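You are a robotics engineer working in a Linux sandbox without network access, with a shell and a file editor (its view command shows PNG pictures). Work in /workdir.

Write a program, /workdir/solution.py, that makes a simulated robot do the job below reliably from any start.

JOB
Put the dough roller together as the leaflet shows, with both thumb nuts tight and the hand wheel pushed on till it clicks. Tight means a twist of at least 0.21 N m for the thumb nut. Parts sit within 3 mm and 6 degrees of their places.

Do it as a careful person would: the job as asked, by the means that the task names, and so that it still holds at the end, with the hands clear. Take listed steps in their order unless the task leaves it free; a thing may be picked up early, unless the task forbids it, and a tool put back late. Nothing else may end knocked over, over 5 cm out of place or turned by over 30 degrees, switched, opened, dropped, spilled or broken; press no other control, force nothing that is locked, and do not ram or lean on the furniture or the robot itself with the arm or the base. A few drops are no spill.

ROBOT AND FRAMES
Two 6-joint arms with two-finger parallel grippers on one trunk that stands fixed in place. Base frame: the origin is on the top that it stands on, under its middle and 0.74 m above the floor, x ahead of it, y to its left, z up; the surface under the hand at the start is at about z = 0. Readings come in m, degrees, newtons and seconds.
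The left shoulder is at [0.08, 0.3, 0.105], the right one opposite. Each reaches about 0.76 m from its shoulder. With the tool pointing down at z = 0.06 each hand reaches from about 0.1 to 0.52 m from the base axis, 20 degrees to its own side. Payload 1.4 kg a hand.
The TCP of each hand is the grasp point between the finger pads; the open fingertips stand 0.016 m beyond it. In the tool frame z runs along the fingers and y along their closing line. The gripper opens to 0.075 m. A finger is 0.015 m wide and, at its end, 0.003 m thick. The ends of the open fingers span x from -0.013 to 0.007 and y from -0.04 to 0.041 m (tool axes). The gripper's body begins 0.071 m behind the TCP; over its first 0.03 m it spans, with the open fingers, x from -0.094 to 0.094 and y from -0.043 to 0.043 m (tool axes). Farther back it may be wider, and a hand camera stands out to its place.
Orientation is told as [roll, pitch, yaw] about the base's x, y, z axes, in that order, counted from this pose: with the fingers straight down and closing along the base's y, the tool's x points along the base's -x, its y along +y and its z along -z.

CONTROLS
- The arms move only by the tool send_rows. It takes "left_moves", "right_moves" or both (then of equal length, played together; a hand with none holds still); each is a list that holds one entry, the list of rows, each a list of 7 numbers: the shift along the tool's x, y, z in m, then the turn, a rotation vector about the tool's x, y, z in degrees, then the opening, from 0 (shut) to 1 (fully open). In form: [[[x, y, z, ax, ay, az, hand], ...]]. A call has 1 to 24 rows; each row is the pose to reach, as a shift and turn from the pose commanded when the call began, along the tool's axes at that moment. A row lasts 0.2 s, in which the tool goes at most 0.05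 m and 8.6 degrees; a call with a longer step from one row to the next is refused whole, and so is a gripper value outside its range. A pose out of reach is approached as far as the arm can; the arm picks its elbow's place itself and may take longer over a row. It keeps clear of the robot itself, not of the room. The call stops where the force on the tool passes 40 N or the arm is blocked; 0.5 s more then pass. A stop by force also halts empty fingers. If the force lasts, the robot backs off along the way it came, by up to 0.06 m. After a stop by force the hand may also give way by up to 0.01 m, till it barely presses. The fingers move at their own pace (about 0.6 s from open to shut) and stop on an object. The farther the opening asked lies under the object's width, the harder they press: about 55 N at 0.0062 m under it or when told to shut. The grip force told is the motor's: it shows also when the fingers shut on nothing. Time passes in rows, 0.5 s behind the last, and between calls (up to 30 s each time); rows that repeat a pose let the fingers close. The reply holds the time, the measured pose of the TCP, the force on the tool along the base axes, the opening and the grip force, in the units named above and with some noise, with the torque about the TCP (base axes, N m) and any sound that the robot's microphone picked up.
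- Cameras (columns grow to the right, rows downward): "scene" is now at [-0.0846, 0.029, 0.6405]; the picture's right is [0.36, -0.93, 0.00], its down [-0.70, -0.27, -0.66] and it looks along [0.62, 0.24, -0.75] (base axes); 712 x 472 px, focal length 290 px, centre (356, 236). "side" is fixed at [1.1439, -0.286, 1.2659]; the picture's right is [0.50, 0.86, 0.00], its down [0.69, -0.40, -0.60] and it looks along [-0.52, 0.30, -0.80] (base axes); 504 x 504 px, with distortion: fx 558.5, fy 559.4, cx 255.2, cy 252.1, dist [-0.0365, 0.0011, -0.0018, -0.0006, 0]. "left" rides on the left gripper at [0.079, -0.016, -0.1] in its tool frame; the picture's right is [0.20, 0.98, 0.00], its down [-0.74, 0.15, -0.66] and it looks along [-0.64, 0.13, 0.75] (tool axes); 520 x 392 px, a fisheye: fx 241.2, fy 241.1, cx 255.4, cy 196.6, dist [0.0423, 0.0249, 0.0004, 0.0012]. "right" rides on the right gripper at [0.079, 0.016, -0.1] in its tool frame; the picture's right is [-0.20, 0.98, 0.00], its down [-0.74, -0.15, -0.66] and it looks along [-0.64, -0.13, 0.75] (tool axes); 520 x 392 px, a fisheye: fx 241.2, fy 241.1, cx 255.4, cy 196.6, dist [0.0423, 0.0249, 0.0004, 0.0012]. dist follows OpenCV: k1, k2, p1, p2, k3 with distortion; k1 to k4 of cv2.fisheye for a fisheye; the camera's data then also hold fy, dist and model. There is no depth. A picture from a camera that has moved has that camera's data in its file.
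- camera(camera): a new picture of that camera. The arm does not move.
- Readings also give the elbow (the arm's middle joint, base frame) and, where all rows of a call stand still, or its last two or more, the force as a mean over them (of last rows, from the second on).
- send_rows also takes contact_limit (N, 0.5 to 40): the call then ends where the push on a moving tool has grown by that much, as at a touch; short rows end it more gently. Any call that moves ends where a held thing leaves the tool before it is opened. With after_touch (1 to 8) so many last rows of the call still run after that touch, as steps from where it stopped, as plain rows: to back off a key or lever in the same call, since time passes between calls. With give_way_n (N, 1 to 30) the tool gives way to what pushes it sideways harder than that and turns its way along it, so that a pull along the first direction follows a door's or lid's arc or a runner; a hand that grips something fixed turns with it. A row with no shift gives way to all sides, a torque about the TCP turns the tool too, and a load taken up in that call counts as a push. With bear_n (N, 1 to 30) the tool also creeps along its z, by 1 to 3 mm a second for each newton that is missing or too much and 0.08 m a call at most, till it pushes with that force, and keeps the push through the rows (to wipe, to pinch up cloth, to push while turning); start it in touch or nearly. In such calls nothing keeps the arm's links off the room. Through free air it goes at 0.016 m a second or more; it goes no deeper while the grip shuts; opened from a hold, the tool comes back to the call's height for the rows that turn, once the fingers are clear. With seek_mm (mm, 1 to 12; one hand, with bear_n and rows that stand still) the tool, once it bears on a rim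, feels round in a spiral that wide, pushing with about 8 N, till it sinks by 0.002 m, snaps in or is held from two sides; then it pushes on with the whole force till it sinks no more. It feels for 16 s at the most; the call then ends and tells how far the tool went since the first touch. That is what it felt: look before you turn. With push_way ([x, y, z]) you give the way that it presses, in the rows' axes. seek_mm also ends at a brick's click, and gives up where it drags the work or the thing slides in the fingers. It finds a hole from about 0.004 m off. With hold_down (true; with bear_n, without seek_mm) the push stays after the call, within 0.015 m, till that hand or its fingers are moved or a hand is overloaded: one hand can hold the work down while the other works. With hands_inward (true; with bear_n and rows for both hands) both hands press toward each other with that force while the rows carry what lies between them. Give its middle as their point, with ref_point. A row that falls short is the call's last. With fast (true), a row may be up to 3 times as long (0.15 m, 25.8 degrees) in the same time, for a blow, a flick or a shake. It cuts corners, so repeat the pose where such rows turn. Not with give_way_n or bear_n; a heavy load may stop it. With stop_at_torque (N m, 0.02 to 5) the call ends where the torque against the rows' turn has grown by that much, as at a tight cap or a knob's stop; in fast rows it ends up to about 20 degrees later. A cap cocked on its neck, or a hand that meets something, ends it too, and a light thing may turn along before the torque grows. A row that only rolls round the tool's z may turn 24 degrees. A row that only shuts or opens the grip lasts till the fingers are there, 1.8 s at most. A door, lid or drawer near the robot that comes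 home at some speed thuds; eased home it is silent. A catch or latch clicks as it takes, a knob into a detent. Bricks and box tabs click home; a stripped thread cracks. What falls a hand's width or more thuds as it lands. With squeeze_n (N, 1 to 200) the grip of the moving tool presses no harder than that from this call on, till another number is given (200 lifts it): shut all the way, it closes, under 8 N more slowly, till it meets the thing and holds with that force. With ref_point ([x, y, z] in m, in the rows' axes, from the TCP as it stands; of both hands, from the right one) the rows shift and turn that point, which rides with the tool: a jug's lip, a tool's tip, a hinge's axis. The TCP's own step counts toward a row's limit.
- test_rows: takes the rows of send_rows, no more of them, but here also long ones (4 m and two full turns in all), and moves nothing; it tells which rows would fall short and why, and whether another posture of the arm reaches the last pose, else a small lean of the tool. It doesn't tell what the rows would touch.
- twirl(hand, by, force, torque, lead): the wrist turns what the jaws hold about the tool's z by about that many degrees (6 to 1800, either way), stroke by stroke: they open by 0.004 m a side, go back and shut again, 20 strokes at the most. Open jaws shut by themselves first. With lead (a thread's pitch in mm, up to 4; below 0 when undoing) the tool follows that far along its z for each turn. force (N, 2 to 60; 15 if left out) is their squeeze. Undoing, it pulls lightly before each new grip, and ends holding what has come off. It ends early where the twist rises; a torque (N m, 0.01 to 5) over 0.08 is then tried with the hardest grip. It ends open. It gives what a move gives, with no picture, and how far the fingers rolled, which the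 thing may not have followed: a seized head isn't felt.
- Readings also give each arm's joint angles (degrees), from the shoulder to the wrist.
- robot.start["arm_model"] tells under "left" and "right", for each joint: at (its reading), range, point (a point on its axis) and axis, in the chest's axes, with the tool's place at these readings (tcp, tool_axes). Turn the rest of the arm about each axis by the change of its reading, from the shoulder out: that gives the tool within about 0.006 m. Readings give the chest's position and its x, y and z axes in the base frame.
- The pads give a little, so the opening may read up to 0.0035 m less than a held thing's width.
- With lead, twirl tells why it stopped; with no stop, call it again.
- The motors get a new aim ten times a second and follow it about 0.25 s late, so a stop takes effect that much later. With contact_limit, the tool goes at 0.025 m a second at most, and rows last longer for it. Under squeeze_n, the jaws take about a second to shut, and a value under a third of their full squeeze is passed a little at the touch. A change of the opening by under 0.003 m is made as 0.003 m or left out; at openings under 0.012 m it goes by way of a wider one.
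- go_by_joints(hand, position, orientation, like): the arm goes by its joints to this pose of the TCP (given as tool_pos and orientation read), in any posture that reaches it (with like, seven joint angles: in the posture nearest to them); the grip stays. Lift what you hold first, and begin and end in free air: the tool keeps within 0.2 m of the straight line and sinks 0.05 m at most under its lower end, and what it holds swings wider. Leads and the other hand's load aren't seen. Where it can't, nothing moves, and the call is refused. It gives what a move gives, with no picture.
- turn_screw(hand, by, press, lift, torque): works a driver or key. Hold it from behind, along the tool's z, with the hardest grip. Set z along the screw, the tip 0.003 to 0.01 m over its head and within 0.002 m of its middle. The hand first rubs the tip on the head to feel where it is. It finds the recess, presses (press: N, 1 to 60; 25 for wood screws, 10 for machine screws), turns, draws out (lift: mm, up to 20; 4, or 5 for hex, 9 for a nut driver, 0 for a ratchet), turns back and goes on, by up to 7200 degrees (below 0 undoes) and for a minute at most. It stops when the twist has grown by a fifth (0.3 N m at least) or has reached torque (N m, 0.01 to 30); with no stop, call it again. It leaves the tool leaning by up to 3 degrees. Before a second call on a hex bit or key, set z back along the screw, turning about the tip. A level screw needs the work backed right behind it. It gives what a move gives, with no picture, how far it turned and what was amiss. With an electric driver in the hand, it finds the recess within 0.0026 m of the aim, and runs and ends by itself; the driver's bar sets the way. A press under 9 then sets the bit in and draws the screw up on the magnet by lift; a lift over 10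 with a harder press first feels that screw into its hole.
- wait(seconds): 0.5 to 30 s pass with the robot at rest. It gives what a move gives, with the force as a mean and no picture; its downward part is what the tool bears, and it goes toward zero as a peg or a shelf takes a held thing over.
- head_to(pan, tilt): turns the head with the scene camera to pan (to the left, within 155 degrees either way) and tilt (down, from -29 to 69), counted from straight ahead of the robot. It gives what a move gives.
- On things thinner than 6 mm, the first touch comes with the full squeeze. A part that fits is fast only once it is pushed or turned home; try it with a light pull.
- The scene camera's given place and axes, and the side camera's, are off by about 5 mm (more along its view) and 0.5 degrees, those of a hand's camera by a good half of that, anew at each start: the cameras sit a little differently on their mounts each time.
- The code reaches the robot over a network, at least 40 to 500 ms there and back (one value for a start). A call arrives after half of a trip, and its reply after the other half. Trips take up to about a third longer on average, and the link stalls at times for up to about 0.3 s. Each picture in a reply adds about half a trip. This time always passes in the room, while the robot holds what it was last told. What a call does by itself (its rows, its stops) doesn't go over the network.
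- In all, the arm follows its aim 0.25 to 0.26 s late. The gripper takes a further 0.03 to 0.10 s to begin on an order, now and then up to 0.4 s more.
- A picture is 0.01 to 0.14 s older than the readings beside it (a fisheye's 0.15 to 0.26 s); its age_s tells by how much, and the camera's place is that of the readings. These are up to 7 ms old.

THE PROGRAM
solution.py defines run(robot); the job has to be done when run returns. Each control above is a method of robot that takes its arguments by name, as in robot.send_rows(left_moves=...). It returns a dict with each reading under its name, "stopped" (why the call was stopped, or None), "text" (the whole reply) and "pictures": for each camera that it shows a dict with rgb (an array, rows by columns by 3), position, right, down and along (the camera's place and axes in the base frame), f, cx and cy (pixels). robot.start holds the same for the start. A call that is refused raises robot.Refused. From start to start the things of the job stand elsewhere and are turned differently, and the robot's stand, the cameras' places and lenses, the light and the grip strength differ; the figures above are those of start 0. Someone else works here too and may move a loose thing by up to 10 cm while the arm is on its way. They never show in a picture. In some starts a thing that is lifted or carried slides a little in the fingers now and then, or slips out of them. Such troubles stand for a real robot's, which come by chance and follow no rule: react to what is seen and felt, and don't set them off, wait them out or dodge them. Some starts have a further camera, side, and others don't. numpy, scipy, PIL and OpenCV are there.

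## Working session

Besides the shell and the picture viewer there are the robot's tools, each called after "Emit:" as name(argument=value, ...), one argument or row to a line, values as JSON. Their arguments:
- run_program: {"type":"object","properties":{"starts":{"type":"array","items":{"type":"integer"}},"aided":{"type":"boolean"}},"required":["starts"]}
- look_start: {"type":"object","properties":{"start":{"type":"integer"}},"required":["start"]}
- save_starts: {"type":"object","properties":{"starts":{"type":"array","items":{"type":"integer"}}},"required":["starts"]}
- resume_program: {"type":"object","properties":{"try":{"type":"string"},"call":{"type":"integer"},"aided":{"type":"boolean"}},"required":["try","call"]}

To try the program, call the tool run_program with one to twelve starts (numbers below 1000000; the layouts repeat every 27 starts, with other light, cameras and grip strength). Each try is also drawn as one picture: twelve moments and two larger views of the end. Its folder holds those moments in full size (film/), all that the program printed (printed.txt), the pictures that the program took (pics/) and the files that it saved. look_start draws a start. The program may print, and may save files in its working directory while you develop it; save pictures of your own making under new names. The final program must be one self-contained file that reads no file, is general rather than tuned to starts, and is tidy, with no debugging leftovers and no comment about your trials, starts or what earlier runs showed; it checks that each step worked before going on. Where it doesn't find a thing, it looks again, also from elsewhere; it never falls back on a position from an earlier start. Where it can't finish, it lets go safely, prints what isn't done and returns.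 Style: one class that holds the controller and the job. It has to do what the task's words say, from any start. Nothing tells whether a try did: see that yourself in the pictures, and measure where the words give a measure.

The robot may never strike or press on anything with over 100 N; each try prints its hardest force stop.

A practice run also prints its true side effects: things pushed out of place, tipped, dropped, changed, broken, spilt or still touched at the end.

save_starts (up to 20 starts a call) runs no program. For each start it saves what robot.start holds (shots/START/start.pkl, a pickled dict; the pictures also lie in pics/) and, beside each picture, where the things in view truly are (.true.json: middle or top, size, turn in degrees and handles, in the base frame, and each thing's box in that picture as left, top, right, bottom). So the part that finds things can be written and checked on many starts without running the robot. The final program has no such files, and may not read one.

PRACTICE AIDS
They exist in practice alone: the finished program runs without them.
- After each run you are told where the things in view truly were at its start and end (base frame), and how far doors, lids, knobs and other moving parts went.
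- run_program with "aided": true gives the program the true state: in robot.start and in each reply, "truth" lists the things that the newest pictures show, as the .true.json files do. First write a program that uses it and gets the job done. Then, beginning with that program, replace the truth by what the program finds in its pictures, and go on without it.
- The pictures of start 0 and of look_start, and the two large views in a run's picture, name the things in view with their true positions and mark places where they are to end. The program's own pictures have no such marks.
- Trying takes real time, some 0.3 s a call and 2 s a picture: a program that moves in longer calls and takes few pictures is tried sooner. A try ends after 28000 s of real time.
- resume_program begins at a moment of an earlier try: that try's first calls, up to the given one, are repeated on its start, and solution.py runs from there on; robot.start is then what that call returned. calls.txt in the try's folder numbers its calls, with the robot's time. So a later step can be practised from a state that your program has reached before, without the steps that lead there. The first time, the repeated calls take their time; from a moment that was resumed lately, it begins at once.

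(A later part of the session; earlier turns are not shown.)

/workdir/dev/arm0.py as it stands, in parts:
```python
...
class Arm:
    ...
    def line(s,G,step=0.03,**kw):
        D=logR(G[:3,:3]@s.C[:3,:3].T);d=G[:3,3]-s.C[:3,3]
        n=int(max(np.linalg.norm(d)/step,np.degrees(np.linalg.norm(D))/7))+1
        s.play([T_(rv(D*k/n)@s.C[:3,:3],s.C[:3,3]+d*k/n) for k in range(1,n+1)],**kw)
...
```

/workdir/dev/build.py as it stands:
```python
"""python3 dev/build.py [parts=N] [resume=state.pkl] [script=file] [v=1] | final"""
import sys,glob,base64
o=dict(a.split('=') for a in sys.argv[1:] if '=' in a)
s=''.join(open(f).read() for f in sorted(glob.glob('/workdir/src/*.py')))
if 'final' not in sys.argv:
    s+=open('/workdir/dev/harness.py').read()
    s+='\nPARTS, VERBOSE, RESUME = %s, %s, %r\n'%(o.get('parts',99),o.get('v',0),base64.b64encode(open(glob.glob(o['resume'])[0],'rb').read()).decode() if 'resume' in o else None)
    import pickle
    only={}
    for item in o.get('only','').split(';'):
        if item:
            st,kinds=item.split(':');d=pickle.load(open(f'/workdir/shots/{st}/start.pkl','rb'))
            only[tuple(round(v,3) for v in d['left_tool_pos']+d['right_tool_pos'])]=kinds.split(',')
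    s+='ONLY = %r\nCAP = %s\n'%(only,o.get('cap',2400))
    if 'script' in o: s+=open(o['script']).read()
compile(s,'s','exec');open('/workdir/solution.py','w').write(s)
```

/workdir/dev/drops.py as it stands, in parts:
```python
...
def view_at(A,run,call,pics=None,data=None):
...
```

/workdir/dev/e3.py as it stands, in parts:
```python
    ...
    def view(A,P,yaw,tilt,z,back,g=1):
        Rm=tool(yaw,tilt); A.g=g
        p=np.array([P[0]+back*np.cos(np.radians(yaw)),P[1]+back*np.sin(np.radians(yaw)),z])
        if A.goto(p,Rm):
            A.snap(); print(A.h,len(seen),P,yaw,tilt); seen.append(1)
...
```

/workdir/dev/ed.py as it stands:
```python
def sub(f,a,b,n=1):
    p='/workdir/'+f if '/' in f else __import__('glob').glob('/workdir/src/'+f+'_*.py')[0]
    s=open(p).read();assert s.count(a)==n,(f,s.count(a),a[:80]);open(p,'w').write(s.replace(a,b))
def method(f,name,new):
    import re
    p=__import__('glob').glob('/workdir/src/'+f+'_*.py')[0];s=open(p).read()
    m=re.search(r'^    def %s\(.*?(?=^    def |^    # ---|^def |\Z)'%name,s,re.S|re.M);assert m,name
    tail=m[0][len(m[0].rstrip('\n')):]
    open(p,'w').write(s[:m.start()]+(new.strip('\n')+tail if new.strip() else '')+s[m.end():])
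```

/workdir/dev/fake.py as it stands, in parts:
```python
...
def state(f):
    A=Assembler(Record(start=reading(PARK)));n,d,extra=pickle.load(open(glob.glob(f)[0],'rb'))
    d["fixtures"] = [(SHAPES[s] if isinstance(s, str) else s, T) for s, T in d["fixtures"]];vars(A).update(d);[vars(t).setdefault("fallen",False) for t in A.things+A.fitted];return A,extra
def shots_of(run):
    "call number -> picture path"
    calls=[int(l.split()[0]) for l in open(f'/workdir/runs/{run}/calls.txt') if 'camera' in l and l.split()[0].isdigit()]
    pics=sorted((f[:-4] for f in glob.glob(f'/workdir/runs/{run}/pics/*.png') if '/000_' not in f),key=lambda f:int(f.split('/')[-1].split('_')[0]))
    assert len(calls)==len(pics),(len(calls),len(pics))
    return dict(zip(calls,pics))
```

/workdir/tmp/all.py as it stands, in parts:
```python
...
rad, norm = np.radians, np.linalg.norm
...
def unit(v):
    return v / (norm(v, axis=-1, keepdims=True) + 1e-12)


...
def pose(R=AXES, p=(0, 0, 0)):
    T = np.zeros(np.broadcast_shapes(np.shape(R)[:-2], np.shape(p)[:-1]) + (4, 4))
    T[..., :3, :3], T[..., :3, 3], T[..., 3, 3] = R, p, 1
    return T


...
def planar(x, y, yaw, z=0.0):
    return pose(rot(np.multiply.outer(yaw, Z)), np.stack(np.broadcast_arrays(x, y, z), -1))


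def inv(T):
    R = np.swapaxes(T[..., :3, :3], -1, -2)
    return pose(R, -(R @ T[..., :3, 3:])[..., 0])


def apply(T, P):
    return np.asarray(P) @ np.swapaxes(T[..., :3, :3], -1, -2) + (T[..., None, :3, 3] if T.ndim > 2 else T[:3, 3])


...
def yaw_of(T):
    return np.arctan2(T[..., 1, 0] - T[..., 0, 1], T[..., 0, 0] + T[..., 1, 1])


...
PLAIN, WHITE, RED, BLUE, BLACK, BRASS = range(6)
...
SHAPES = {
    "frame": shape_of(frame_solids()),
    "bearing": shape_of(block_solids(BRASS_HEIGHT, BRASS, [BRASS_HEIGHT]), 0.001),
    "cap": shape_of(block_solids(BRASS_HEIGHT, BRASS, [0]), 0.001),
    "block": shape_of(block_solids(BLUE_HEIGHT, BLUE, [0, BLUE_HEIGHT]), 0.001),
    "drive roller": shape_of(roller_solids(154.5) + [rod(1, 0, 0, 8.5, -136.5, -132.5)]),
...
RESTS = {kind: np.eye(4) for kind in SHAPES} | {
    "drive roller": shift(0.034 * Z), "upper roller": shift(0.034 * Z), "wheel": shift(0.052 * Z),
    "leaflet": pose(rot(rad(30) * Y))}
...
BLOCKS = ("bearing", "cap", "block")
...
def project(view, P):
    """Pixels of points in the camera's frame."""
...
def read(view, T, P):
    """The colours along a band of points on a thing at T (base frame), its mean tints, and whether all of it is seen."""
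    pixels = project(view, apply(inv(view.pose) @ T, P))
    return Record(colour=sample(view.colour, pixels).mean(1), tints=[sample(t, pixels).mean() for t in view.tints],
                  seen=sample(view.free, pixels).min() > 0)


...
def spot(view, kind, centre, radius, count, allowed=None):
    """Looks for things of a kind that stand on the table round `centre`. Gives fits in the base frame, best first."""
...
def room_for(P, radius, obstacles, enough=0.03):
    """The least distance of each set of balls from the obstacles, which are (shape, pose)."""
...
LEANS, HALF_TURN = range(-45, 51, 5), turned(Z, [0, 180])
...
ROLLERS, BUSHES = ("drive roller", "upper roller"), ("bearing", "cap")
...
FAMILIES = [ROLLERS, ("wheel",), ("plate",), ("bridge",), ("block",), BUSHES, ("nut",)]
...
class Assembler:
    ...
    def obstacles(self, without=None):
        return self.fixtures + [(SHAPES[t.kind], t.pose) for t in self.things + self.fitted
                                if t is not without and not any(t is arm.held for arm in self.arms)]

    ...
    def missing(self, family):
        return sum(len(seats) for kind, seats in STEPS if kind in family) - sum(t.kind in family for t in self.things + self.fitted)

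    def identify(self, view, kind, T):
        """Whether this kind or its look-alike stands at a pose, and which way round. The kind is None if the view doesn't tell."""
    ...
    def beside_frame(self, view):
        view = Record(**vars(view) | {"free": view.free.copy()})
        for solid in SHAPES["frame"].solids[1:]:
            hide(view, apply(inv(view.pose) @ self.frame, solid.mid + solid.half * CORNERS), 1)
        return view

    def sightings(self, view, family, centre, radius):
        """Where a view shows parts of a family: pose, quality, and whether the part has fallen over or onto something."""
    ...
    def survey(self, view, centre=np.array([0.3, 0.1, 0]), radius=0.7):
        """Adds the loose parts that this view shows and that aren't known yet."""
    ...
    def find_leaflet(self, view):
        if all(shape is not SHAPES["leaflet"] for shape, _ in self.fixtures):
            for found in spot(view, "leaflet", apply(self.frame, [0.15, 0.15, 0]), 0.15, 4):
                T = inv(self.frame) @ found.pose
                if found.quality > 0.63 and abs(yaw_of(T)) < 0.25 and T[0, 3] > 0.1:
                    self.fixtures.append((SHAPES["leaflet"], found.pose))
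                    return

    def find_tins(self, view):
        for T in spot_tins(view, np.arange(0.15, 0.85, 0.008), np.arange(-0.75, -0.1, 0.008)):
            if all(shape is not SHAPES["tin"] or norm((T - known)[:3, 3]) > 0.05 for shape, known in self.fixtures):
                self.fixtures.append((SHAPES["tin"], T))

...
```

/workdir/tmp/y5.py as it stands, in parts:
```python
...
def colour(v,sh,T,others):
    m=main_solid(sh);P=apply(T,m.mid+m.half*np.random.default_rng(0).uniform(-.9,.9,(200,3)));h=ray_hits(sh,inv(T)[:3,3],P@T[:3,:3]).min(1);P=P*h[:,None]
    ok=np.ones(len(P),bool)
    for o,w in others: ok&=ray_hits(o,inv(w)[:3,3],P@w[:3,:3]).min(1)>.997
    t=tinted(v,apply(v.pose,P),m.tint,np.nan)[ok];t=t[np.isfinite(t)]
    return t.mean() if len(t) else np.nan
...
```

```bash
cd /workdir && cat tmp/z3.py; grep -n "known\|missing\|roller" runs/038_start122/log.txt | cut -c1-330 | head -20
```

```text
exec(open('/workdir/dev/drops.py').read())
for run in sys.argv[1:]:
    run=run.split('/')[-1]
    f=sorted(glob.glob(f'runs/{run}/s0*bearing.pkl'))[0];A,_=state(f);old=A.things;A.things=[];A.fixtures=A.fixtures[:2];pics=shots_of(run);t0=time.time()
    for c in pics:
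        if c<=int(f.split('/')[-1][1:5]):
            arm,v=view_at(A,run,c,pics)
            if not arm: A.find_leaflet(v);A.find_tins(v)
            A.survey(v)
    d=[min([norm((t.pose-o.pose)[:3,3]) for t in A.things if t.kind==o.kind]+[9]) for o in old]
    print([(o.kind,(o.pose[:2,3]*1e3).round()) for o,x in zip(old,d) if x>.02],end=" ");print(run,len(old),len(A.things),'max d %.1f'%(max(d)*1e3),'%.0fs'%(time.time()-t0),flush=True)
5:   4 search ['bearing', 'drive roller']
10:   9   known wheel(524,-47) plate(558,158) plate(154,-81) block(169,-179) block(444,74) cap(318,9) cap(313,-47) beari(292,-225) beari(209,106) nut(402,-212) nut(372,-72)
12:  11   known wheel(524,-47) plate(558,158) plate(154,-81) block(169,-179) block(444,74) cap(318,9) cap(313,-47) beari(292,-225) beari(209,106) nut(402,-212) nut(372,-72) bridg(257,738)
15:  15   known wheel(524,-47) plate(558,158) plate(154,-81) block(169,-179) block(444,74) cap(318,9) cap(313,-47) beari(292,-225) beari(209,106) nut(402,-212) nut(372,-72) bridg(257,738) drive(173,456) upper(154,532)
16:  15 missing {}
117:  96 ===== drive roller [ 0.  0. 70.] clock 216.2 real 517
119:  96   pick left drive roller at [173.65 456.54  34.  ] yaw -76 merit -0.15 z [ 0.17 -0.   -0.98] up [0. 0. 1.] stop None
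122: 100       sight left drive roller q 0.92 n 211 [-3.84  0.96  0.41 -0.02  0.1  -0.56] err [ 0.47  0.52 -0.35  1.04  0.94  1.35] [-1.49 -0.95] [-0.16  0.09  1.    0.01 -0.2   0.03]
123: 100     confirm True drive roller True [169.81 457.49  34.41] up [-0. -0.  1.]
147: 125     inspect drive roller q [0.9  0.9  0.71] n 197 [ 0.39 -0.36 -0.13  0.72 -0.   -0.13]
223: 181 ===== upper roller [  0.    0.  117.3] clock 389.0 real 939
225: 181   pick left upper roller at [154.76 532.59  34.  ] yaw -76 merit -0.02 z [-0.   -0.17 -0.98] up [0. 0. 1.] stop None
227: 184       sight left upper roller q 0.90 n 232 [-5.53  4.28  0.63 -0.05  0.22 -0.36] err [ 0.4   0.59 -0.46  1.    1.06  1.28] [-2.79 -0.42] [-0.53 -0.28  1.59  0.02 -0.37  0.  ]
228: 184     confirm True upper roller True [149.23 536.87  34.63] up [-0. -0.  1.]
246: 200     inspect upper roller q [0.69 0.7  0.39] n 171 [-0.01 -1.05 -1.2  -0.11 -0.    0.32]
298: 236     known wheel(524,-47) plate(558,158) plate(154,-81) nut(402,-212) nut(372,-72) bridg(257,738) cap(326,-120)
```

```bash
cd /workdir && cat dev/lib.py | head -20; cat > tmp/b5.py <<'EOF'
exec(open('/workdir/dev/drops.py').read())
np.set_printoptions(precision=2,suppress=True,linewidth=200)
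run='038_start122'
f=sorted(glob.glob(f'runs/{run}/s0*bearing.pkl'))[0];A,_=state(f);old=A.things;A.things=[];A.fixtures=A.fixtures[:2];pics=shots_of(run)
for c in pics:
    if c<=15:
        arm,v=view_at(A,run,c,pics);print(c,pics[c])
        A.find_leaflet(v);A.find_tins(v)
        for T,q,_ in A.sightings(v,ROLLERS,np.array([.3,.1,0]),.7):
            k,T=A.identify(A.beside_frame(v),'drive roller',T);print(' ',T[:3,3]*1e3,np.degrees(yaw_of(T)),q,k)
            across=np.linspace(-1, 1, 21)[:, None, None];line = read(v, T, 0.013 * across * X + np.outer([-0.144, -0.148, -0.152], Y));col=line.colour / (line.colour[:, 0].mean() + 25);print('   ',norm(np.ptp(col,axis=0)),line.seen,project(v,apply(inv(v.pose)@T,-.148*Y)))
        A.survey(v)
print([(t.kind,t.pose[:2,3]) for t in A.things if t.kind in ROLLERS])
EOF
python3 tmp/b5.py
```

```text
import glob,json,pickle,sys,time
import os
_s=''.join(open(_f).read() for _f in sorted(glob.glob('/workdir/src/*.py')));open('/workdir/tmp/all.py','w').write(_s);exec(compile(_s,'/workdir/tmp/all.py','exec'))
np.set_printoptions(suppress=True,linewidth=170,precision=4)
def picture(path):
    d=json.load(open(path+'.json')); d['rgb']=cv2.imread(path+'.png')[...,::-1].copy(); return d
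def sheet(ims,cols,out,gamma=1):
    h=max(i.shape[0] for i in ims);w=max(i.shape[1] for i in ims);rows=-(-len(ims)//cols)
    W=np.zeros((rows*h,cols*w,3),np.uint8)
    for k,im in enumerate(ims): W[k//cols*h:k//cols*h+im.shape[0],k%cols*w:k%cols*w+im.shape[1]]=im
    cv2.imwrite(out,(255*(W[...,::-1]/255.)**gamma).astype(np.uint8))
COLS=[(0,255,0),(0,255,255),(255,0,255),(255,255,0)]
def draw(view,items,sc=2,crop=None,occ=True):
    "items: (shape, pose in camera frame)"
    im=cv2.resize(view.rgb,None,fx=sc,fy=sc,interpolation=cv2.INTER_CUBIC);im=(255*(im/255.)**.8).astype(np.uint8);us=[]
    for k,(sh,T) in enumerate(items):
        P=edges_in(view,sh,T,[it for j,it in enumerate(items) if j!=k] if occ else ())[0]
        if not len(P): us.append(np.zeros((0,2)));continue
        uv=project(view,apply(T,P));us.append(uv)
        for u in (uv+.5)*sc-.5: cv2.circle(im,(int(round(u[0])),int(round(u[1]))),0 if sc<4 else 1,COLS[k%4],-1)
9 /workdir/runs/038_start122/pics/013_scene
11 /workdir/runs/038_start122/pics/016_scene
  [154.85 533.25  30.22] -76.45941776655461 0.7998152612148471 None
    0.045656472 False [162.87 309.26]
  [152.58 529.25  34.72] -76.4295736916425 0.7892888033423975 None
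    0.038365357 False [162.59 309.93]
  [169.41 452.16  35.91] -77.12166603416901 0.8023764288472419 None
    0.063747846 False [196.16 311.34]
  [190.29 458.67  33.24] 102.99397603066187 0.6664285915313054 upper roller
    0.07382566 True [236.68 205.12]
15 /workdir/runs/038_start122/pics/022_scene
  [172.35 454.55  34.11] -75.83387623059738 0.8041014567598888 drive roller
    0.85063505 True [261.23 268.92]
  [154.17 531.4   33.47] -76.06011415446184 0.7852149079780233 upper roller
    0.059693597 True [234.44 258.69]
  [153.86 530.81  34.17] -76.05277091805489 0.7867188277873185 upper roller
    0.059433028 True [234.4  258.74]
[('upper roller', array([0.19, 0.46])), ('upper roller', array([0.15, 0.53]))]
```

```bash
cd /workdir && cat > tmp/e1.py <<'EOF'
exec(open('dev/ed.py').read())
method('g','survey','''
    def survey(self, view, centre=np.array([0.3, 0.1, 0]), radius=0.7):
        """Adds the loose parts that this view shows and that aren't known yet."""
        for family in FAMILIES:
            shape, unclear = SHAPES[family[0]], []
            for T, quality, fallen in self.sightings(view, family, centre, radius) if self.missing(family) > 0 else ():
                sight, middle = (view.pose - T)[:3, 3], apply(T, shape.centre)
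                close = norm(sight) < 0.24 and unit(sight)[2] > 0.7
                plain = close or view.fisheye and quality > 0.77
                others = [(SHAPES[t.kind], t.pose) for t in self.things + self.fitted if t.kind in family] if fallen else self.obstacles()
                taken = room_for(middle + (0.35 if fallen or plain else 1) * (apply(T, shape.P[::10]) - middle), 0.0, others + unclear) < 0.002
                mistakes = sum(kind in family and norm(place - middle) < 0.025 for kind, place in self.mistaken)
                if self.missing(family) <= 0 or taken or mistakes >= (3 if plain else 1):
                    continue
                kind, T = self.identify(view if fallen else self.beside_frame(view), family[0], T)
                if not kind:
                    unclear.append((shape, T))
                    continue
                T = T if fallen else planar(*T[:2, 3], yaw_of(T)) @ RESTS[kind]
                self.things = [t for t in self.things if t.kind != kind or kind not in ROLLERS]
                self.things.append(Record(kind=kind, pose=T, fallen=fallen, home=None, sure=close or not fallen and kind not in BLOCKS))
''')
EOF
python3 tmp/e1.py; cat > tmp/b5.py <<'EOF'
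exec(open('/workdir/dev/drops.py').read())
np.set_printoptions(precision=2,suppress=True,linewidth=200)
_s=Assembler.sightings;_i=Assembler.identify;Q={};out=[]
def s(A,v,f,*a):
    r=_s(A,v,f,*a)
    for T,q,_ in r: Q[id(T)]=q
    return r
def i(A,view,kind,T0):
    k,T=_i(A,view,kind,T0)
    if k in ROLLERS:
        across=np.linspace(-1, 1, 21)[:, None, None];gear = 0.021 * (np.sin(across) * X + np.cos(across) * Z) + 0.1385 * Y
        ends = [read(view, T @ turn, gear) for turn in HALF_TURN];dark = [end.tints[BLACK] - end.colour[:, 0].mean() / 200 if end.seen else -0.3 for end in ends]
        line = read(view, T, 0.013 * across * X + np.outer([-0.144, -0.148, -0.152], Y));col=line.colour / (line.colour[:, 0].mean() + 25)
        out.append('%s%s q%.2f d%.2f/%.2f s%.2f%s'%(k[:2],'H'*view.fisheye,Q[id(T0)],*dark,norm(np.ptp(col,axis=0)),'' if line.seen else '?'))
    return k,T
Assembler.sightings,Assembler.identify=s,i
for run in sorted(glob.glob('runs/03[2378]_start*'))[int(sys.argv[1])::2]:
    run=run.split('/')[-1];out.clear()
    f=sorted(glob.glob(f'runs/{run}/s0*bearing.pkl'))[0];A,_=state(f);old=A.things;A.things=[];A.fixtures=A.fixtures[:2];pics=shots_of(run);t0=time.time()
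    for c in pics:
        if c<=int(f.split('/')[-1][1:5]):
            arm,v=view_at(A,run,c,pics)
            if not arm: A.find_leaflet(v);A.find_tins(v)
            A.survey(v)
    d=[min([norm((t.pose-o.pose)[:3,3]) for t in A.things if t.kind==o.kind]+[9]) for o in old]
    print(run,[(o.kind,(o.pose[:2,3]*1e3).round()) for o,x in zip(old,d) if x>.02],len(old),len(A.things),out,flush=True)
EOF
(timeout 560 python3 tmp/b5.py 0 > tmp/o1.txt 2>&1 & sleep 2; timeout 560 python3 tmp/b5.py 1 > tmp/o2.txt 2>&1; wait); sort tmp/o1.txt tmp/o2.txt
```

```text
032_start54 [] 14 14 ['dr q0.82 d-0.11/-0.57 s0.73', 'up q0.79 d-0.17/-0.67 s0.04']
032_start55 [] 14 14 ['dr q0.78 d-0.08/-0.56 s0.79', 'up q0.74 d-0.10/-0.63 s0.10']
032_start56 [] 14 14 ['dr q0.70 d0.21/-0.52 s0.61', 'up q0.70 d0.18/-0.55 s0.05']
032_start57 [] 14 14 ['dr q0.70 d-0.30/-0.50 s0.64', 'up q0.73 d0.57/-0.60 s0.06']
032_start58 [] 14 14 ['up q0.80 d0.76/-0.63 s0.06', 'dr q0.72 d0.73/-0.53 s1.03']
032_start59 [('drive roller', array([175., 498.]))] 14 13 ['up q0.77 d0.36/-0.60 s0.13']
032_start61 [] 14 14 ['dr q0.84 d0.59/-0.46 s0.97', 'up q0.73 d-0.30/-0.56 s0.16']
032_start62 [] 14 14 ['dr q0.81 d0.67/-0.49 s1.00', 'up q0.81 d0.39/-0.57 s0.10']
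032_start66 [] 14 14 ['dr q0.89 d0.62/-0.59 s0.96', 'up q0.79 d0.58/-0.74 s0.08']
032_start67 [] 14 14 ['dr q0.91 d0.76/-0.44 s1.22', 'up q0.78 d0.78/-0.53 s0.10']
032_start68 [] 14 14 ['up q0.80 d0.33/-0.58 s0.08', 'dr q0.75 d0.44/-0.55 s1.03']
032_start73 [] 14 14 ['dr q0.90 d0.58/-0.52 s1.07', 'up q0.79 d-0.02/-0.64 s0.06']
033_start60 [] 14 14 ['dr q0.87 d0.66/-0.53 s1.08', 'up q0.84 d0.72/-0.64 s0.07']
033_start63 [] 14 14 ['dr q0.84 d0.58/-0.51 s0.98', 'up q0.80 d0.72/-0.58 s0.15']
033_start64 [('cap', array([613.,  40.]))] 14 13 ['dr q0.80 d0.68/-0.42 s0.92', 'up q0.74 d0.23/-0.52 s0.13']
033_start65 [] 14 14 ['up q0.80 d0.68/-0.71 s0.08', 'dr q0.93 d0.62/-0.62 s0.83']
033_start69 [] 14 14 ['dr q0.86 d0.69/-0.51 s1.00', 'up q0.79 d0.70/-0.62 s0.10']
033_start70 [] 14 14 ['dr q0.83 d0.43/-0.60 s0.82', 'up q0.81 d0.54/-0.67 s0.07']
033_start71 [] 14 14 ['dr q0.87 d0.75/-0.49 s0.98', 'up q0.73 d0.76/-0.54 s0.07']
033_start72 [] 14 14 ['dr q0.84 d0.69/-0.53 s0.83', 'up q0.77 d0.60/-0.61 s0.13']
033_start74 [] 14 14 ['dr q0.84 d0.17/-0.56 s0.77', 'up q0.76 d0.18/-0.68 s0.06']
033_start75 [] 14 14 ['dr q0.86 d0.12/-0.51 s0.84', 'up q0.77 d0.08/-0.60 s0.12']
033_start76 [] 14 14 ['up q0.80 d0.64/-0.65 s0.05', 'dr q0.73 d0.48/-0.57 s1.07']
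033_start77 [] 14 14 ['up q0.80 d0.58/-0.66 s0.05', 'dr q0.77 d0.64/-0.53 s1.10']
037_start100 [] 14 14 ['dr q0.87 d0.47/-0.51 s0.87', 'upH q0.67 d0.25/-0.59 s0.19']
037_start104 [] 14 14 ['dr q0.85 d0.57/-0.50 s0.77', 'up q0.78 d0.59/-0.59 s0.08']
037_start106 [] 14 14 ['dr q0.81 d-0.30/-0.52 s0.74', 'up q0.76 d0.65/-0.55 s0.04']
037_start107 [] 14 14 ['dr q0.82 d0.61/-0.54 s0.95', 'up q0.77 d0.35/-0.64 s0.09']
037_start115 [] 14 14 ['up q0.69 d-0.30/-0.56 s0.14', 'dr q0.75 d0.52/-0.47 s0.80']
037_start134 [] 14 14 ['dr q0.82 d0.74/-0.50 s1.13', 'up q0.80 d0.58/-0.61 s0.11']
037_start87 [] 14 14 ['dr q0.79 d0.52/-0.60 s0.91', 'up q0.75 d0.48/-0.70 s0.08']
037_start89 [] 14 14 ['dr q0.80 d0.34/-0.59 s0.80', 'up q0.72 d-0.30/-0.68 s0.09']
037_start91 [] 14 14 ['dr q0.80 d0.62/-0.52 s0.80', 'up q0.69 d-0.30/-0.58 s0.15']
037_start94 [] 14 14 ['dr q0.82 d0.63/-0.51 s0.98', 'up q0.76 d0.66/-0.64 s0.09']
037_start96 [] 14 14 ['dr q0.84 d0.61/-0.47 s0.81', 'up q0.74 d0.41/-0.59 s0.05']
037_start98 [] 14 14 ['dr q0.85 d0.76/-0.45 s0.95', 'up q0.79 d0.78/-0.53 s0.07']
038_start108 [] 14 14 ['up q0.71 d0.24/-0.60 s0.05', 'dr q0.79 d0.22/-0.53 s0.66']
038_start109 [] 14 14 ['dr q0.83 d0.62/-0.49 s0.89', 'up q0.70 d0.63/-0.53 s0.11']
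038_start110 [] 14 14 ['dr q0.84 d0.42/-0.58 s1.00', 'up q0.76 d0.45/-0.66 s0.05']
038_start111 [] 14 14 ['dr q0.81 d0.69/-0.53 s0.87', 'up q0.78 d0.71/-0.60 s0.06']
038_start112 [] 14 14 ['dr q0.77 d0.56/-0.48 s0.83', 'up q0.79 d0.72/-0.57 s0.09']
038_start113 [] 14 14 ['dr q0.82 d-0.16/-0.53 s0.73', 'up q0.73 d-0.15/-0.63 s0.19']
038_start117 [] 14 14 ['dr q0.79 d-0.30/-0.57 s0.93', 'up q0.73 d0.26/-0.66 s0.13']
038_start119 [] 14 14 ['up q0.78 d0.62/-0.67 s0.08', 'dr q0.74 d0.55/-0.59 s0.75?']
038_start120 [] 14 14 ['dr q0.85 d0.58/-0.55 s0.92', 'up q0.86 d0.64/-0.68 s0.05']
038_start122 [] 14 14 ['dr q0.80 d0.11/-0.51 s0.85', 'up q0.79 d-0.02/-0.55 s0.06']
038_start131 [] 14 14 ['dr q0.83 d0.72/-0.48 s1.12', 'up q0.77 d0.71/-0.56 s0.08']
038_start133 [] 14 14 ['up q0.77 d0.76/-0.53 s0.05', 'dr q0.81 d-0.30/-0.48 s0.93']
```

```bash
cd /workdir && cat > tmp/b6.py <<'EOF'
exec(open('/workdir/dev/drops.py').read())
np.set_printoptions(precision=2,suppress=True,linewidth=200)
for run,fam in (('032_start59',ROLLERS),('033_start64',BUSHES)):
  f=sorted(glob.glob(f'runs/{run}/s0*bearing.pkl'))[0];A,_=state(f);old=A.things;A.things=[];A.fixtures=A.fixtures[:2];pics=shots_of(run)
  for c in pics:
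    if c<=int(f.split('/')[-1][1:5]):
        arm,v=view_at(A,run,c,pics);print(c,pics[c])
        if not arm: A.find_leaflet(v);A.find_tins(v)
        for s in spot(A.beside_frame(v), fam[0], np.array([.3,.1,0]),.7, 6, A.open_table):
            k,T=A.identify(A.beside_frame(v),fam[0],s.pose);print(' ',T[:3,3]*1e3,'%.0f q%.2f c%.2f'%(np.degrees(yaw_of(T)),s.quality,s.colour),k)
        A.survey(v)
EOF
python3 tmp/b6.py
```

```text
9 /workdir/runs/032_start59/pics/013_scene
  [213.65 261.68  35.24] 12 q0.45 c0.61 upper roller
  [670.7  223.86  35.68] 13 q0.57 c0.46 upper roller
  [484.1  136.3   33.54] -9 q0.48 c0.54 None
  [486.32 147.    33.02] 171 q0.49 c0.50 None
  [233.22 178.06  32.48] 12 q0.41 c0.52 upper roller
  [148.98 -63.46  37.6 ] -82 q0.28 c0.35 None
11 /workdir/runs/032_start59/pics/015_scene
  [174.06 499.88  31.39] -55 q0.90 c0.91 None
  [124.86 560.57  34.55] -55 q0.88 c0.69 None
  [110.31 550.47  34.31] -55 q0.70 c0.71 None
  [153.94 483.16  36.37] -55 q0.68 c0.70 None
  [-100.69  -26.14   37.73] -75 q0.25 c0.29 None
  [358.93 677.21  33.98] 108 q0.21 c0.30 upper roller
16 /workdir/runs/032_start59/pics/022_scene
  [129.65 564.31  31.5 ] -55 q0.77 c0.62 upper roller
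  [129.47 563.64  32.44] -55 q0.81 c0.56 upper roller
  [189.36 509.98  29.38] -55 q0.62 c0.62 None
  [-255.89  513.71   36.5 ] 12 q0.23 c0.46 None
  [ 343.54 -144.07   33.3 ] 120 q0.24 c0.44 None
  [149.17 283.38  36.67] 122 q0.23 c0.27 None
9 /workdir/runs/033_start64/pics/013_scene
  [609.76  42.96  -3.18] 84 q0.89 c0.84 None
  [ 289.92 -158.94   -1.01] -19 q0.94 c0.71 cap
  [163.99  46.95   1.54] 55 q0.89 c0.72 bearing
  [ 366.27 -173.78    1.81] -11 q0.93 c0.55 cap
  [ 450.29 -199.14   -1.26] 84 q0.47 c0.65 cap
  [311.6  401.06  -1.26] 97 q0.39 c0.50 bearing
11 /workdir/runs/033_start64/pics/016_scene
  [607.8   39.76  -1.13] 84 q0.91 c0.92 None
  [ 291.05 -162.76   -0.94] -20 q0.97 c0.72 cap
  [ 370.3  -178.21   -1.93] -11 q0.91 c0.69 cap
  [494.83 773.28   2.9 ] 9 q0.39 c0.70 cap
  [ 443.81 -197.69    1.27] 2 q0.30 c0.64 cap
  [648.31 682.05   3.72] -42 q0.40 c0.49 cap
16 /workdir/runs/033_start64/pics/023_scene
  [609.25  38.53  -0.17] -95 q0.88 c0.94 None
  [166.4   42.25  -0.86] -124 q0.90 c0.72 bearing
  [488.51 779.41   0.81] 17 q0.43 c0.69 cap
  [706.32 591.45   4.06] -55 q0.49 c0.54 cap
  [711.51 684.88  -1.15] -78 q0.24 c0.54 cap
  [652.63 679.22   3.67] -55 q0.18 c0.52 cap
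18 /workdir/runs/033_start64/pics/026_left
  [ 290.4  -167.56    0.28] -19 q0.63 c0.80 cap
  [614.07  39.34  -2.75] -100 q0.62 c0.76 cap
  [ 751.4  -467.11    0.36] 44 q0.39 c0.53 None
  [ 807.99 -423.23   -1.01] -22 q0.28 c0.49 None
  [ 762.11 -447.03    1.77] 47 q0.29 c0.47 None
  [313.14 400.05   1.5 ] -75 q0.28 c0.35 bearing
```

```bash
cd /workdir && cat > tmp/e1.py <<'EOF'
exec(open('dev/ed.py').read())
sub('g','''                if not kind:
                    unclear.append((shape, T))
                    continue
                T = T if fallen''','''                if not kind and (family == ROLLERS or quality < 0.8):
                    unclear.append((shape, T))
                    continue
                kind, sure = kind or family[0], bool(kind) and (close or not fallen and kind not in BLOCKS)
                T = T if fallen''')
sub('g','sure=close or not fallen and kind not in BLOCKS))','sure=sure))')
EOF
python3 tmp/e1.py; (timeout 560 python3 tmp/b5.py 0 > tmp/o1.txt 2>&1 & sleep 2; timeout 560 python3 tmp/b5.py 1 > tmp/o2.txt 2>&1; wait); sort tmp/o1.txt tmp/o2.txt | grep -v "\[\] 14 14"; cat tmp/o1.txt tmp/o2.txt | wc -l
```

```text
032_start59 [('drive roller', array([175., 498.]))] 14 13 ['up q0.77 d0.36/-0.60 s0.13']
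033_start64 [('cap', array([613.,  40.]))] 14 14 ['dr q0.80 d0.68/-0.42 s0.92', 'up q0.74 d0.23/-0.52 s0.13']
48
```

```bash
cd /workdir && python3 dev/build.py cap=4200; rm -rf tmp/src_045; cp -r src tmp/src_045
```

```text
(no output)
```

Emit:
run_program(
  starts=[135,136,137,138,139,140,141,142,143,150,154,161],
)

```text
start 135: the program ran to its end; ended at 2076 s after 918 calls; force stops 1, the hardest at 40 N; side effects: none; picture: runs/045_start135/film.png
truly, at the start (base frame, m): 
truly, at the end (base frame, m): bronze bush middle [0.385, 0.376, 0.06], turned 94.0 degrees; bronze bush middle [0.399, 0.145, 0.127], turned -86.0 degrees; gap block middle [0.385, 0.376, 0.094], turned -86.0 degrees; bronze bush middle [0.399, 0.145, 0.06], turned -87.0 degrees; bronze bush middle [0.385, 0.376, 0.127], turned -86.0 degrees; gap block middle [0.399, 0.145, 0.094], turned -87.0 degrees; long roller middle [0.393, 0.256, 0.069], turned 3.0 degrees; short roller middle [0.392, 0.267, 0.116], turned 3.0 degrees; top bridge middle [0.392, 0.26, 0.149], turned 93.0 degrees; feed board middle [0.46, 0.264, 0.084], turned 94.0 degrees; feed board middle [0.324, 0.256, 0.084], turned -86.0 degrees; thumb nut middle [0.428, 0.147, 0.155], turned 103.0 degrees; thumb nut middle [0.413, 0.377, 0.155], turned 150.0 degrees; hand wheel middle [0.402, 0.103, 0.069], turned -177.0 degrees
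 105 HUNT block [ 293.07 -192.75    0.26]
 426 STOPPED send_rows stopped in row 5 (left hand): the force on the tool passed its limit at 40 N (the readings are from after the stop); the commanded pose is now the measured one
 612 tighten 0.56
 794 tighten 0.55
 893 PUSH wheel [   0. -156.   70.]
 911 TEXT send_rows heard: snap

start 136: the program ran to its end; ended at 2450 s after 999 calls; force stops 0; side effects: none; picture: runs/045_start136/film.png
truly, at the start (base frame, m): 
truly, at the end (base frame, m): bronze bush middle [0.392, 0.068, 0.06], turned -91.0 degrees; bronze bush middle [0.391, 0.068, 0.127], turned -91.0 degrees; gap block middle [0.397, 0.299, 0.094], turned -91.0 degrees; bronze bush middle [0.396, 0.299, 0.06], turned -91.0 degrees; bronze bush middle [0.397, 0.299, 0.127], turned -91.0 degrees; gap block middle [0.392, 0.067, 0.094], turned 89.0 degrees; long roller middle [0.394, 0.179, 0.069], turned -1.0 degrees; short roller middle [0.394, 0.19, 0.116], turned -1.0 degrees; top bridge middle [0.394, 0.183, 0.149], turned 89.0 degrees; feed board middle [0.462, 0.182, 0.084], turned -91.0 degrees; feed board middle [0.326, 0.185, 0.084], turned 89.0 degrees; thumb nut middle [0.424, 0.297, 0.155], turned -30.0 degrees; thumb nut middle [0.42, 0.067, 0.155], turned 100.0 degrees; hand wheel middle [0.391, 0.025, 0.069], turned -1.0 degrees; roller rest middle [0.302, 0.448, 0.011], turned -71.0 degrees
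 116 HUNT block [ 158.   -169.1     0.74]
 593 tighten 0.53
 745 tighten 0.52
 798 HUNT plate [553.52 -64.88  -2.4 ]
 822 HUNT plate [149.27 143.67   0.  ]
 864 HUNT plate [147.   183.78   0.  ]
 899 HUNT plate [156.95 136.08   0.  ]
 975 PUSH wheel [   0. -156.   70.]
 993 TEXT send_rows heard: snap

start 137: the program ran to its end; ended at 1725 s after 790 calls; force stops 0; side effects: none; picture: runs/045_start137/film.png
truly, at the start (base frame, m): 
truly, at the end (base frame, m): bronze bush middle [0.352, 0.135, 0.06], turned 100.0 degrees; bronze bush middle [0.311, 0.361, 0.127], turned -79.0 degrees; gap block middle [0.311, 0.361, 0.094], turned 101.0 degrees; bronze bush middle [0.31, 0.361, 0.06], turned 101.0 degrees; bronze bush middle [0.352, 0.135, 0.127], turned -80.0 degrees; gap block middle [0.352, 0.135, 0.094], turned 100.0 degrees; long roller middle [0.332, 0.244, 0.069], turned 10.0 degrees; short roller middle [0.331, 0.254, 0.116], turned 10.0 degrees; top bridge middle [0.332, 0.248, 0.149], turned -80.0 degrees; feed board middle [0.399, 0.26, 0.084], turned -79.0 degrees; feed board middle [0.264, 0.235, 0.084], turned 101.0 degrees; thumb nut middle [0.338, 0.366, 0.155], turned 10.0 degrees; thumb nut middle [0.38, 0.14, 0.155], turned -115.0 degrees; hand wheel middle [0.36, 0.092, 0.069], turned 11.0 degrees; roller rest middle [0.135, 0.503, 0.011], turned -89.0 degrees; dough roller leaflet middle [0.528, 0.428, 0.133], turned -76.0 degrees
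  61 STOPPED send_rows stopped in row 8 (left hand): the held thing left the tool; the commanded pose is now the measured one
  63 LOST block w 0.0 at [172.92 170.81  80.01]
  64 HUNT block [176.79 169.38  46.01]
  72 HUNT bearing [135.45 227.09   0.11]
 505 tighten 0.52
 658 tighten 0.5
 766 PUSH wheel [   0. -156.   70.]
 784 TEXT send_rows heard: snap

start 138: the program ran to its end; ended at 2401 s after 966 calls; force stops 0; side effects: none; picture: runs/045_start138/film.png
truly, at the start (base frame, m): 
truly, at the end (base frame, m): bronze bush middle [0.408, 0.092, 0.06], turned -84.0 degrees; bronze bush middle [0.385, 0.322, 0.127], turned -84.0 degrees; gap block middle [0.385, 0.322, 0.094], turned -84.0 degrees; bronze bush middle [0.385, 0.322, 0.06], turned 96.0 degrees; bronze bush middle [0.408, 0.092, 0.127], turned -84.0 degrees; gap block middle [0.408, 0.092, 0.094], turned 96.0 degrees; long roller middle [0.397, 0.203, 0.069], turned 6.0 degrees; short roller middle [0.396, 0.213, 0.116], turned 6.0 degrees; top bridge middle [0.396, 0.206, 0.149], turned -84.0 degrees; feed board middle [0.328, 0.2, 0.084], turned -84.0 degrees; feed board middle [0.465, 0.214, 0.084], turned -84.0 degrees; thumb nut middle [0.436, 0.095, 0.155], turned 46.0 degrees; thumb nut middle [0.412, 0.324, 0.155], turned -117.0 degrees; hand wheel middle [0.413, 0.05, 0.069], turned 6.0 degrees; roller rest middle [0.341, 0.443, 0.011], turned -89.0 degrees
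  55 HUNT bearing [ 531.6  -207.33   -0.5 ]
 478 tighten 0.56
 653 tighten 0.51
 765 HUNT plate [152.75 145.78   0.  ]
 803 HUNT plate [204.08 145.66   0.  ]
 943 PUSH wheel [   0. -156.   70.]
 959 TEXT send_rows heard: snap

start 139: the program ran to its end; ended at 1825 s after 829 calls; force stops 0; side effects: none; picture: runs/045_start139/film.png
truly, at the start (base frame, m): 
truly, at the end (base frame, m): bronze bush middle [0.411, 0.076, 0.06], turned 95.0 degrees; bronze bush middle [0.411, 0.076, 0.127], turned -86.0 degrees; gap block middle [0.393, 0.306, 0.094], turned -85.0 degrees; bronze bush middle [0.393, 0.306, 0.06], turned -85.0 degrees; bronze bush middle [0.393, 0.306, 0.127], turned 95.0 degrees; gap block middle [0.411, 0.076, 0.094], turned -86.0 degrees; long roller middle [0.402, 0.187, 0.069], turned 5.0 degrees; short roller middle [0.402, 0.198, 0.116], turned 5.0 degrees; top bridge middle [0.402, 0.191, 0.149], turned 94.0 degrees; feed board middle [0.47, 0.196, 0.084], turned -85.0 degrees; feed board middle [0.334, 0.186, 0.084], turned 94.0 degrees; thumb nut middle [0.421, 0.308, 0.155], turned 84.0 degrees; thumb nut middle [0.439, 0.078, 0.155], turned 148.0 degrees; hand wheel middle [0.415, 0.034, 0.069], turned 5.0 degrees; roller rest middle [0.361, 0.447, 0.011], turned -84.0 degrees
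  15 HUNT bearing [ 181.79 -165.88    0.  ]
 117 HUNT block [108.33  71.07   0.79]
 542 tighten 0.51
 714 tighten 0.62
 804 PUSH wheel [   0. -156.   70.]
 822 TEXT send_rows heard: snap

start 140: the program ran to its end; ended at 1627 s after 738 calls; force stops 0; side effects: none; picture: runs/045_start140/film.png
truly, at the start (base frame, m): 
truly, at the end (base frame, m): bronze bush middle [0.296, 0.364, 0.06], turned 102.0 degrees; bronze bush middle [0.296, 0.364, 0.127], turned -78.0 degrees; gap block middle [0.296, 0.364, 0.094], turned -78.0 degrees; bronze bush middle [0.345, 0.138, 0.06], turned 102.0 degrees; bronze bush middle [0.345, 0.139, 0.127], turned 102.0 degrees; gap block middle [0.345, 0.138, 0.094], turned -78.0 degrees; long roller middle [0.322, 0.247, 0.069], turned 12.0 degrees; short roller middle [0.32, 0.258, 0.116], turned 12.0 degrees; top bridge middle [0.321, 0.251, 0.149], turned 103.0 degrees; feed board middle [0.388, 0.265, 0.084], turned -78.0 degrees; feed board middle [0.254, 0.237, 0.084], turned -78.0 degrees; thumb nut middle [0.373, 0.145, 0.155], turned 51.0 degrees; thumb nut middle [0.324, 0.369, 0.155], turned -16.0 degrees; hand wheel middle [0.354, 0.097, 0.069], turned 12.0 degrees; roller rest middle [0.154, 0.537, 0.011], turned -54.0 degrees
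 464 tighten 0.5
 631 tighten 0.57
 714 PUSH wheel [   0. -156.   70.]
 733 TEXT send_rows heard: snap

start 141: the program ran to its end; ended at 1788 s after 782 calls; force stops 0; side effects: none; picture: runs/045_start141/film.png
truly, at the start (base frame, m): 
truly, at the end (base frame, m): bronze bush middle [0.426, 0.011, 0.06], turned 85.0 degrees; bronze bush middle [0.444, 0.241, 0.127], turned -95.0 degrees; gap block middle [0.426, 0.011, 0.094], turned -95.0 degrees; bronze bush middle [0.445, 0.241, 0.06], turned -95.0 degrees; bronze bush middle [0.426, 0.011, 0.127], turned -94.0 degrees; gap block middle [0.444, 0.241, 0.094], turned -95.0 degrees; long roller middle [0.435, 0.122, 0.069], turned -5.0 degrees; short roller middle [0.435, 0.132, 0.116], turned -5.0 degrees; top bridge middle [0.435, 0.125, 0.149], turned -95.0 degrees; feed board middle [0.504, 0.12, 0.084], turned -94.0 degrees; feed board middle [0.367, 0.132, 0.084], turned 85.0 degrees; thumb nut middle [0.473, 0.238, 0.155], turned -8.0 degrees; thumb nut middle [0.454, 0.009, 0.155], turned -44.0 degrees; hand wheel middle [0.423, -0.031, 0.069], turned -5.0 degrees; roller rest middle [0.354, 0.389, 0.011], turned -99.0 degrees
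 466 tighten 0.56
 642 STOPPED send_rows stopped in row 15 (left hand): the held thing left the tool; the commanded pose is now the measured one
 657 tighten 0.51
 757 PUSH wheel [   0. -156.   70.]
 776 TEXT send_rows heard: snap

start 142: the program ran to its end; ended at 1695 s after 765 calls; force stops 0; side effects: none; picture: runs/045_start142/film.png
truly, at the start (base frame, m): 
truly, at the end (base frame, m): bronze bush middle [0.452, 0.212, 0.06], turned 83.0 degrees; bronze bush middle [0.452, 0.212, 0.127], turned 83.0 degrees; gap block middle [0.452, 0.212, 0.094], turned 83.0 degrees; bronze bush middle [0.425, -0.017, 0.06], turned 84.0 degrees; bronze bush middle [0.424, -0.018, 0.127], turned -97.0 degrees; gap block middle [0.425, -0.017, 0.094], turned -97.0 degrees; long roller middle [0.438, 0.093, 0.069], turned -7.0 degrees; short roller middle [0.439, 0.103, 0.116], turned -7.0 degrees; top bridge middle [0.438, 0.097, 0.149], turned -97.0 degrees; feed board middle [0.507, 0.089, 0.084], turned -97.0 degrees; feed board middle [0.37, 0.105, 0.084], turned 83.0 degrees; thumb nut middle [0.48, 0.208, 0.155], turned -174.0 degrees; thumb nut middle [0.453, -0.021, 0.155], turned -100.0 degrees; hand wheel middle [0.42, -0.06, 0.069], turned -7.0 degrees; roller rest middle [0.385, 0.367, 0.011], turned -83.0 degrees
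 466 tighten 0.53
 636 tighten 0.56
 742 PUSH wheel [   0. -156.   70.]
 759 TEXT send_rows heard: snap

start 143: the program ran to its end; ended at 2270 s after 1019 calls; force stops 0; side effects: none; picture: runs/045_start143/film.png
truly, at the start (base frame, m): 
truly, at the end (base frame, m): bronze bush middle [0.453, 0.201, 0.06], turned 83.0 degrees; bronze bush middle [0.452, 0.201, 0.127], turned 83.0 degrees; gap block middle [0.424, -0.028, 0.094], turned -97.0 degrees; bronze bush middle [0.424, -0.028, 0.06], turned 83.0 degrees; bronze bush middle [0.424, -0.028, 0.127], turned -97.0 degrees; gap block middle [0.452, 0.201, 0.094], turned 83.0 degrees; long roller middle [0.438, 0.083, 0.069], turned -7.0 degrees; short roller middle [0.438, 0.093, 0.116], turned -7.0 degrees; top bridge middle [0.438, 0.086, 0.149], turned -97.0 degrees; feed board middle [0.506, 0.077, 0.084], turned -97.0 degrees; feed board middle [0.37, 0.095, 0.084], turned -97.0 degrees; thumb nut middle [0.481, 0.197, 0.155], turned 173.0 degrees; thumb nut middle [0.452, -0.031, 0.155], turned 25.0 degrees; hand wheel middle [0.419, -0.07, 0.069], turned -7.0 degrees; roller rest middle [0.383, 0.421, 0.011], turned -80.0 degrees
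 198 HUNT block [ 545.52 -256.89    0.  ]
 599 tighten 0.22999999999999998
 615 tighten 0.5
 796 tighten 0.48
 993 PUSH wheel [   0. -156.   70.]
1013 TEXT send_rows heard: snap

start 150: the program ran to its end; ended at 1964 s after 840 calls; force stops 0; side effects: none; picture: runs/045_start150/film.png
truly, at the start (base frame, m): 
truly, at the end (base frame, m): bronze bush middle [0.453, 0.319, 0.06], turned -94.0 degrees; bronze bush middle [0.453, 0.318, 0.127], turned -94.0 degrees; gap block middle [0.453, 0.319, 0.094], turned 86.0 degrees; bronze bush middle [0.436, 0.088, 0.06], turned -94.0 degrees; bronze bush middle [0.437, 0.089, 0.127], turned -94.0 degrees; gap block middle [0.437, 0.089, 0.094], turned 85.0 degrees; long roller middle [0.444, 0.2, 0.069], turned -4.0 degrees; short roller middle [0.446, 0.208, 0.116], turned -4.0 degrees; top bridge middle [0.444, 0.203, 0.149], turned -94.0 degrees; feed board middle [0.513, 0.199, 0.084], turned -94.0 degrees; feed board middle [0.376, 0.208, 0.084], turned 86.0 degrees; thumb nut middle [0.464, 0.087, 0.155], turned 128.0 degrees; thumb nut middle [0.48, 0.316, 0.155], turned -123.0 degrees; hand wheel middle [0.434, 0.046, 0.069], turned -4.0 degrees; roller rest middle [0.399, 0.478, 0.011], turned -91.0 degrees
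 148 STOPPED send_rows stopped in row 5 (left hand): the held thing left the tool; the commanded pose is now the measured one
 150 LOST block w 0.0 at [360.63 120.47 199.21]
 151 HUNT block [366.27 118.65 159.44]
 530 tighten 0.49
 711 tighten 0.58
 817 PUSH wheel [   0. -156.   70.]
 834 TEXT send_rows heard: snap

start 154: the program ran to its end; ended at 2119 s after 903 calls; force stops 0; side effects: none; picture: runs/045_start154/film.png
truly, at the start (base frame, m): 
truly, at the end (base frame, m): bronze bush middle [0.487, 0.186, 0.06], turned -134.0 degrees; bronze bush middle [0.487, 0.186, 0.127], turned 46.0 degrees; gap block middle [0.486, 0.186, 0.094], turned 46.0 degrees; bronze bush middle [0.326, 0.02, 0.06], turned 46.0 degrees; bronze bush middle [0.326, 0.02, 0.127], turned 46.0 degrees; gap block middle [0.327, 0.02, 0.094], turned 46.0 degrees; long roller middle [0.404, 0.1, 0.069], turned -44.0 degrees; short roller middle [0.41, 0.107, 0.116], turned -44.0 degrees; top bridge middle [0.406, 0.103, 0.149], turned -134.0 degrees; feed board middle [0.357, 0.151, 0.084], turned -134.0 degrees; feed board middle [0.455, 0.056, 0.084], turned 46.0 degrees; thumb nut middle [0.347, 0.001, 0.155], turned 11.0 degrees; thumb nut middle [0.506, 0.166, 0.155], turned -100.0 degrees; hand wheel middle [0.297, -0.01, 0.069], turned -44.0 degrees; flour tin middle [0.23, -0.435, 0.091], turned -134.0 degrees; semolina tin middle [0.412, -0.582, 0.091], turned 46.0 degrees
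 163 STOPPED send_rows stopped in row 6 (left hand): the held thing left the tool; the commanded pose is now the measured one
 165 LOST block w 0.0 at [315.48 -95.6   84.43]
 166 HUNT block [319.49 -99.53  41.58]
 285 HUNT cap [217.36  -7.37  -0.09]
 335 HUNT cap [ 110.23 -185.67   -0.2 ]
 413 HUNT bridge [617.47 452.43  -0.81]
 421 HUNT bridge [623.8  464.51   0.  ]
 430 STOPPED send_rows stopped in row 7 (left hand): the held thing left the tool; the commanded pose is now the measured one
 432 LOST bridge w 0.0 at [579.7  495.33  84.3 ]
 433 HUNT bridge [638.1  470.37  65.51]
 646 tighten 0.55
 800 tighten 0.55
 877 PUSH wheel [   0. -156.   70.]
 896 TEXT send_rows heard: snap

start 161: the program ran to its end; ended at 1656 s after 769 calls; force stops 0; side effects: none; picture: runs/045_start161/film.png
truly, at the start (base frame, m): 
truly, at the end (base frame, m): bronze bush middle [0.359, 0.195, 0.06], turned -104.0 degrees; bronze bush middle [0.359, 0.195, 0.127], turned -104.0 degrees; gap block middle [0.359, 0.194, 0.094], turned -104.0 degrees; bronze bush middle [0.304, -0.03, 0.06], turned -104.0 degrees; bronze bush middle [0.304, -0.03, 0.127], turned -103.0 degrees; gap block middle [0.304, -0.03, 0.094], turned -104.0 degrees; long roller middle [0.33, 0.078, 0.069], turned -14.0 degrees; short roller middle [0.333, 0.089, 0.116], turned -14.0 degrees; top bridge middle [0.332, 0.082, 0.149], turned 76.0 degrees; feed board middle [0.265, 0.099, 0.084], turned -104.0 degrees; feed board middle [0.397, 0.066, 0.084], turned -104.0 degrees; thumb nut middle [0.331, -0.036, 0.155], turned 28.0 degrees; thumb nut middle [0.386, 0.187, 0.155], turned 99.0 degrees; hand wheel middle [0.294, -0.071, 0.069], turned -14.0 degrees; roller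 rest middle [0.324, 0.367, 0.011], turned -87.0 degrees; flour tin middle [0.447, -0.472, 0.091], turned -104.0 degrees
  66 HUNT bearing [ 119.51 -224.29    1.23]
 419 STOPPED send_rows stopped in row 19 (left hand): the held thing left the tool; the commanded pose is now the measured one
 442 tighten 0.48
 629 tighten 0.63
 748 PUSH wheel [   0. -156.   70.]
 763 TEXT send_rows heard: snap
```

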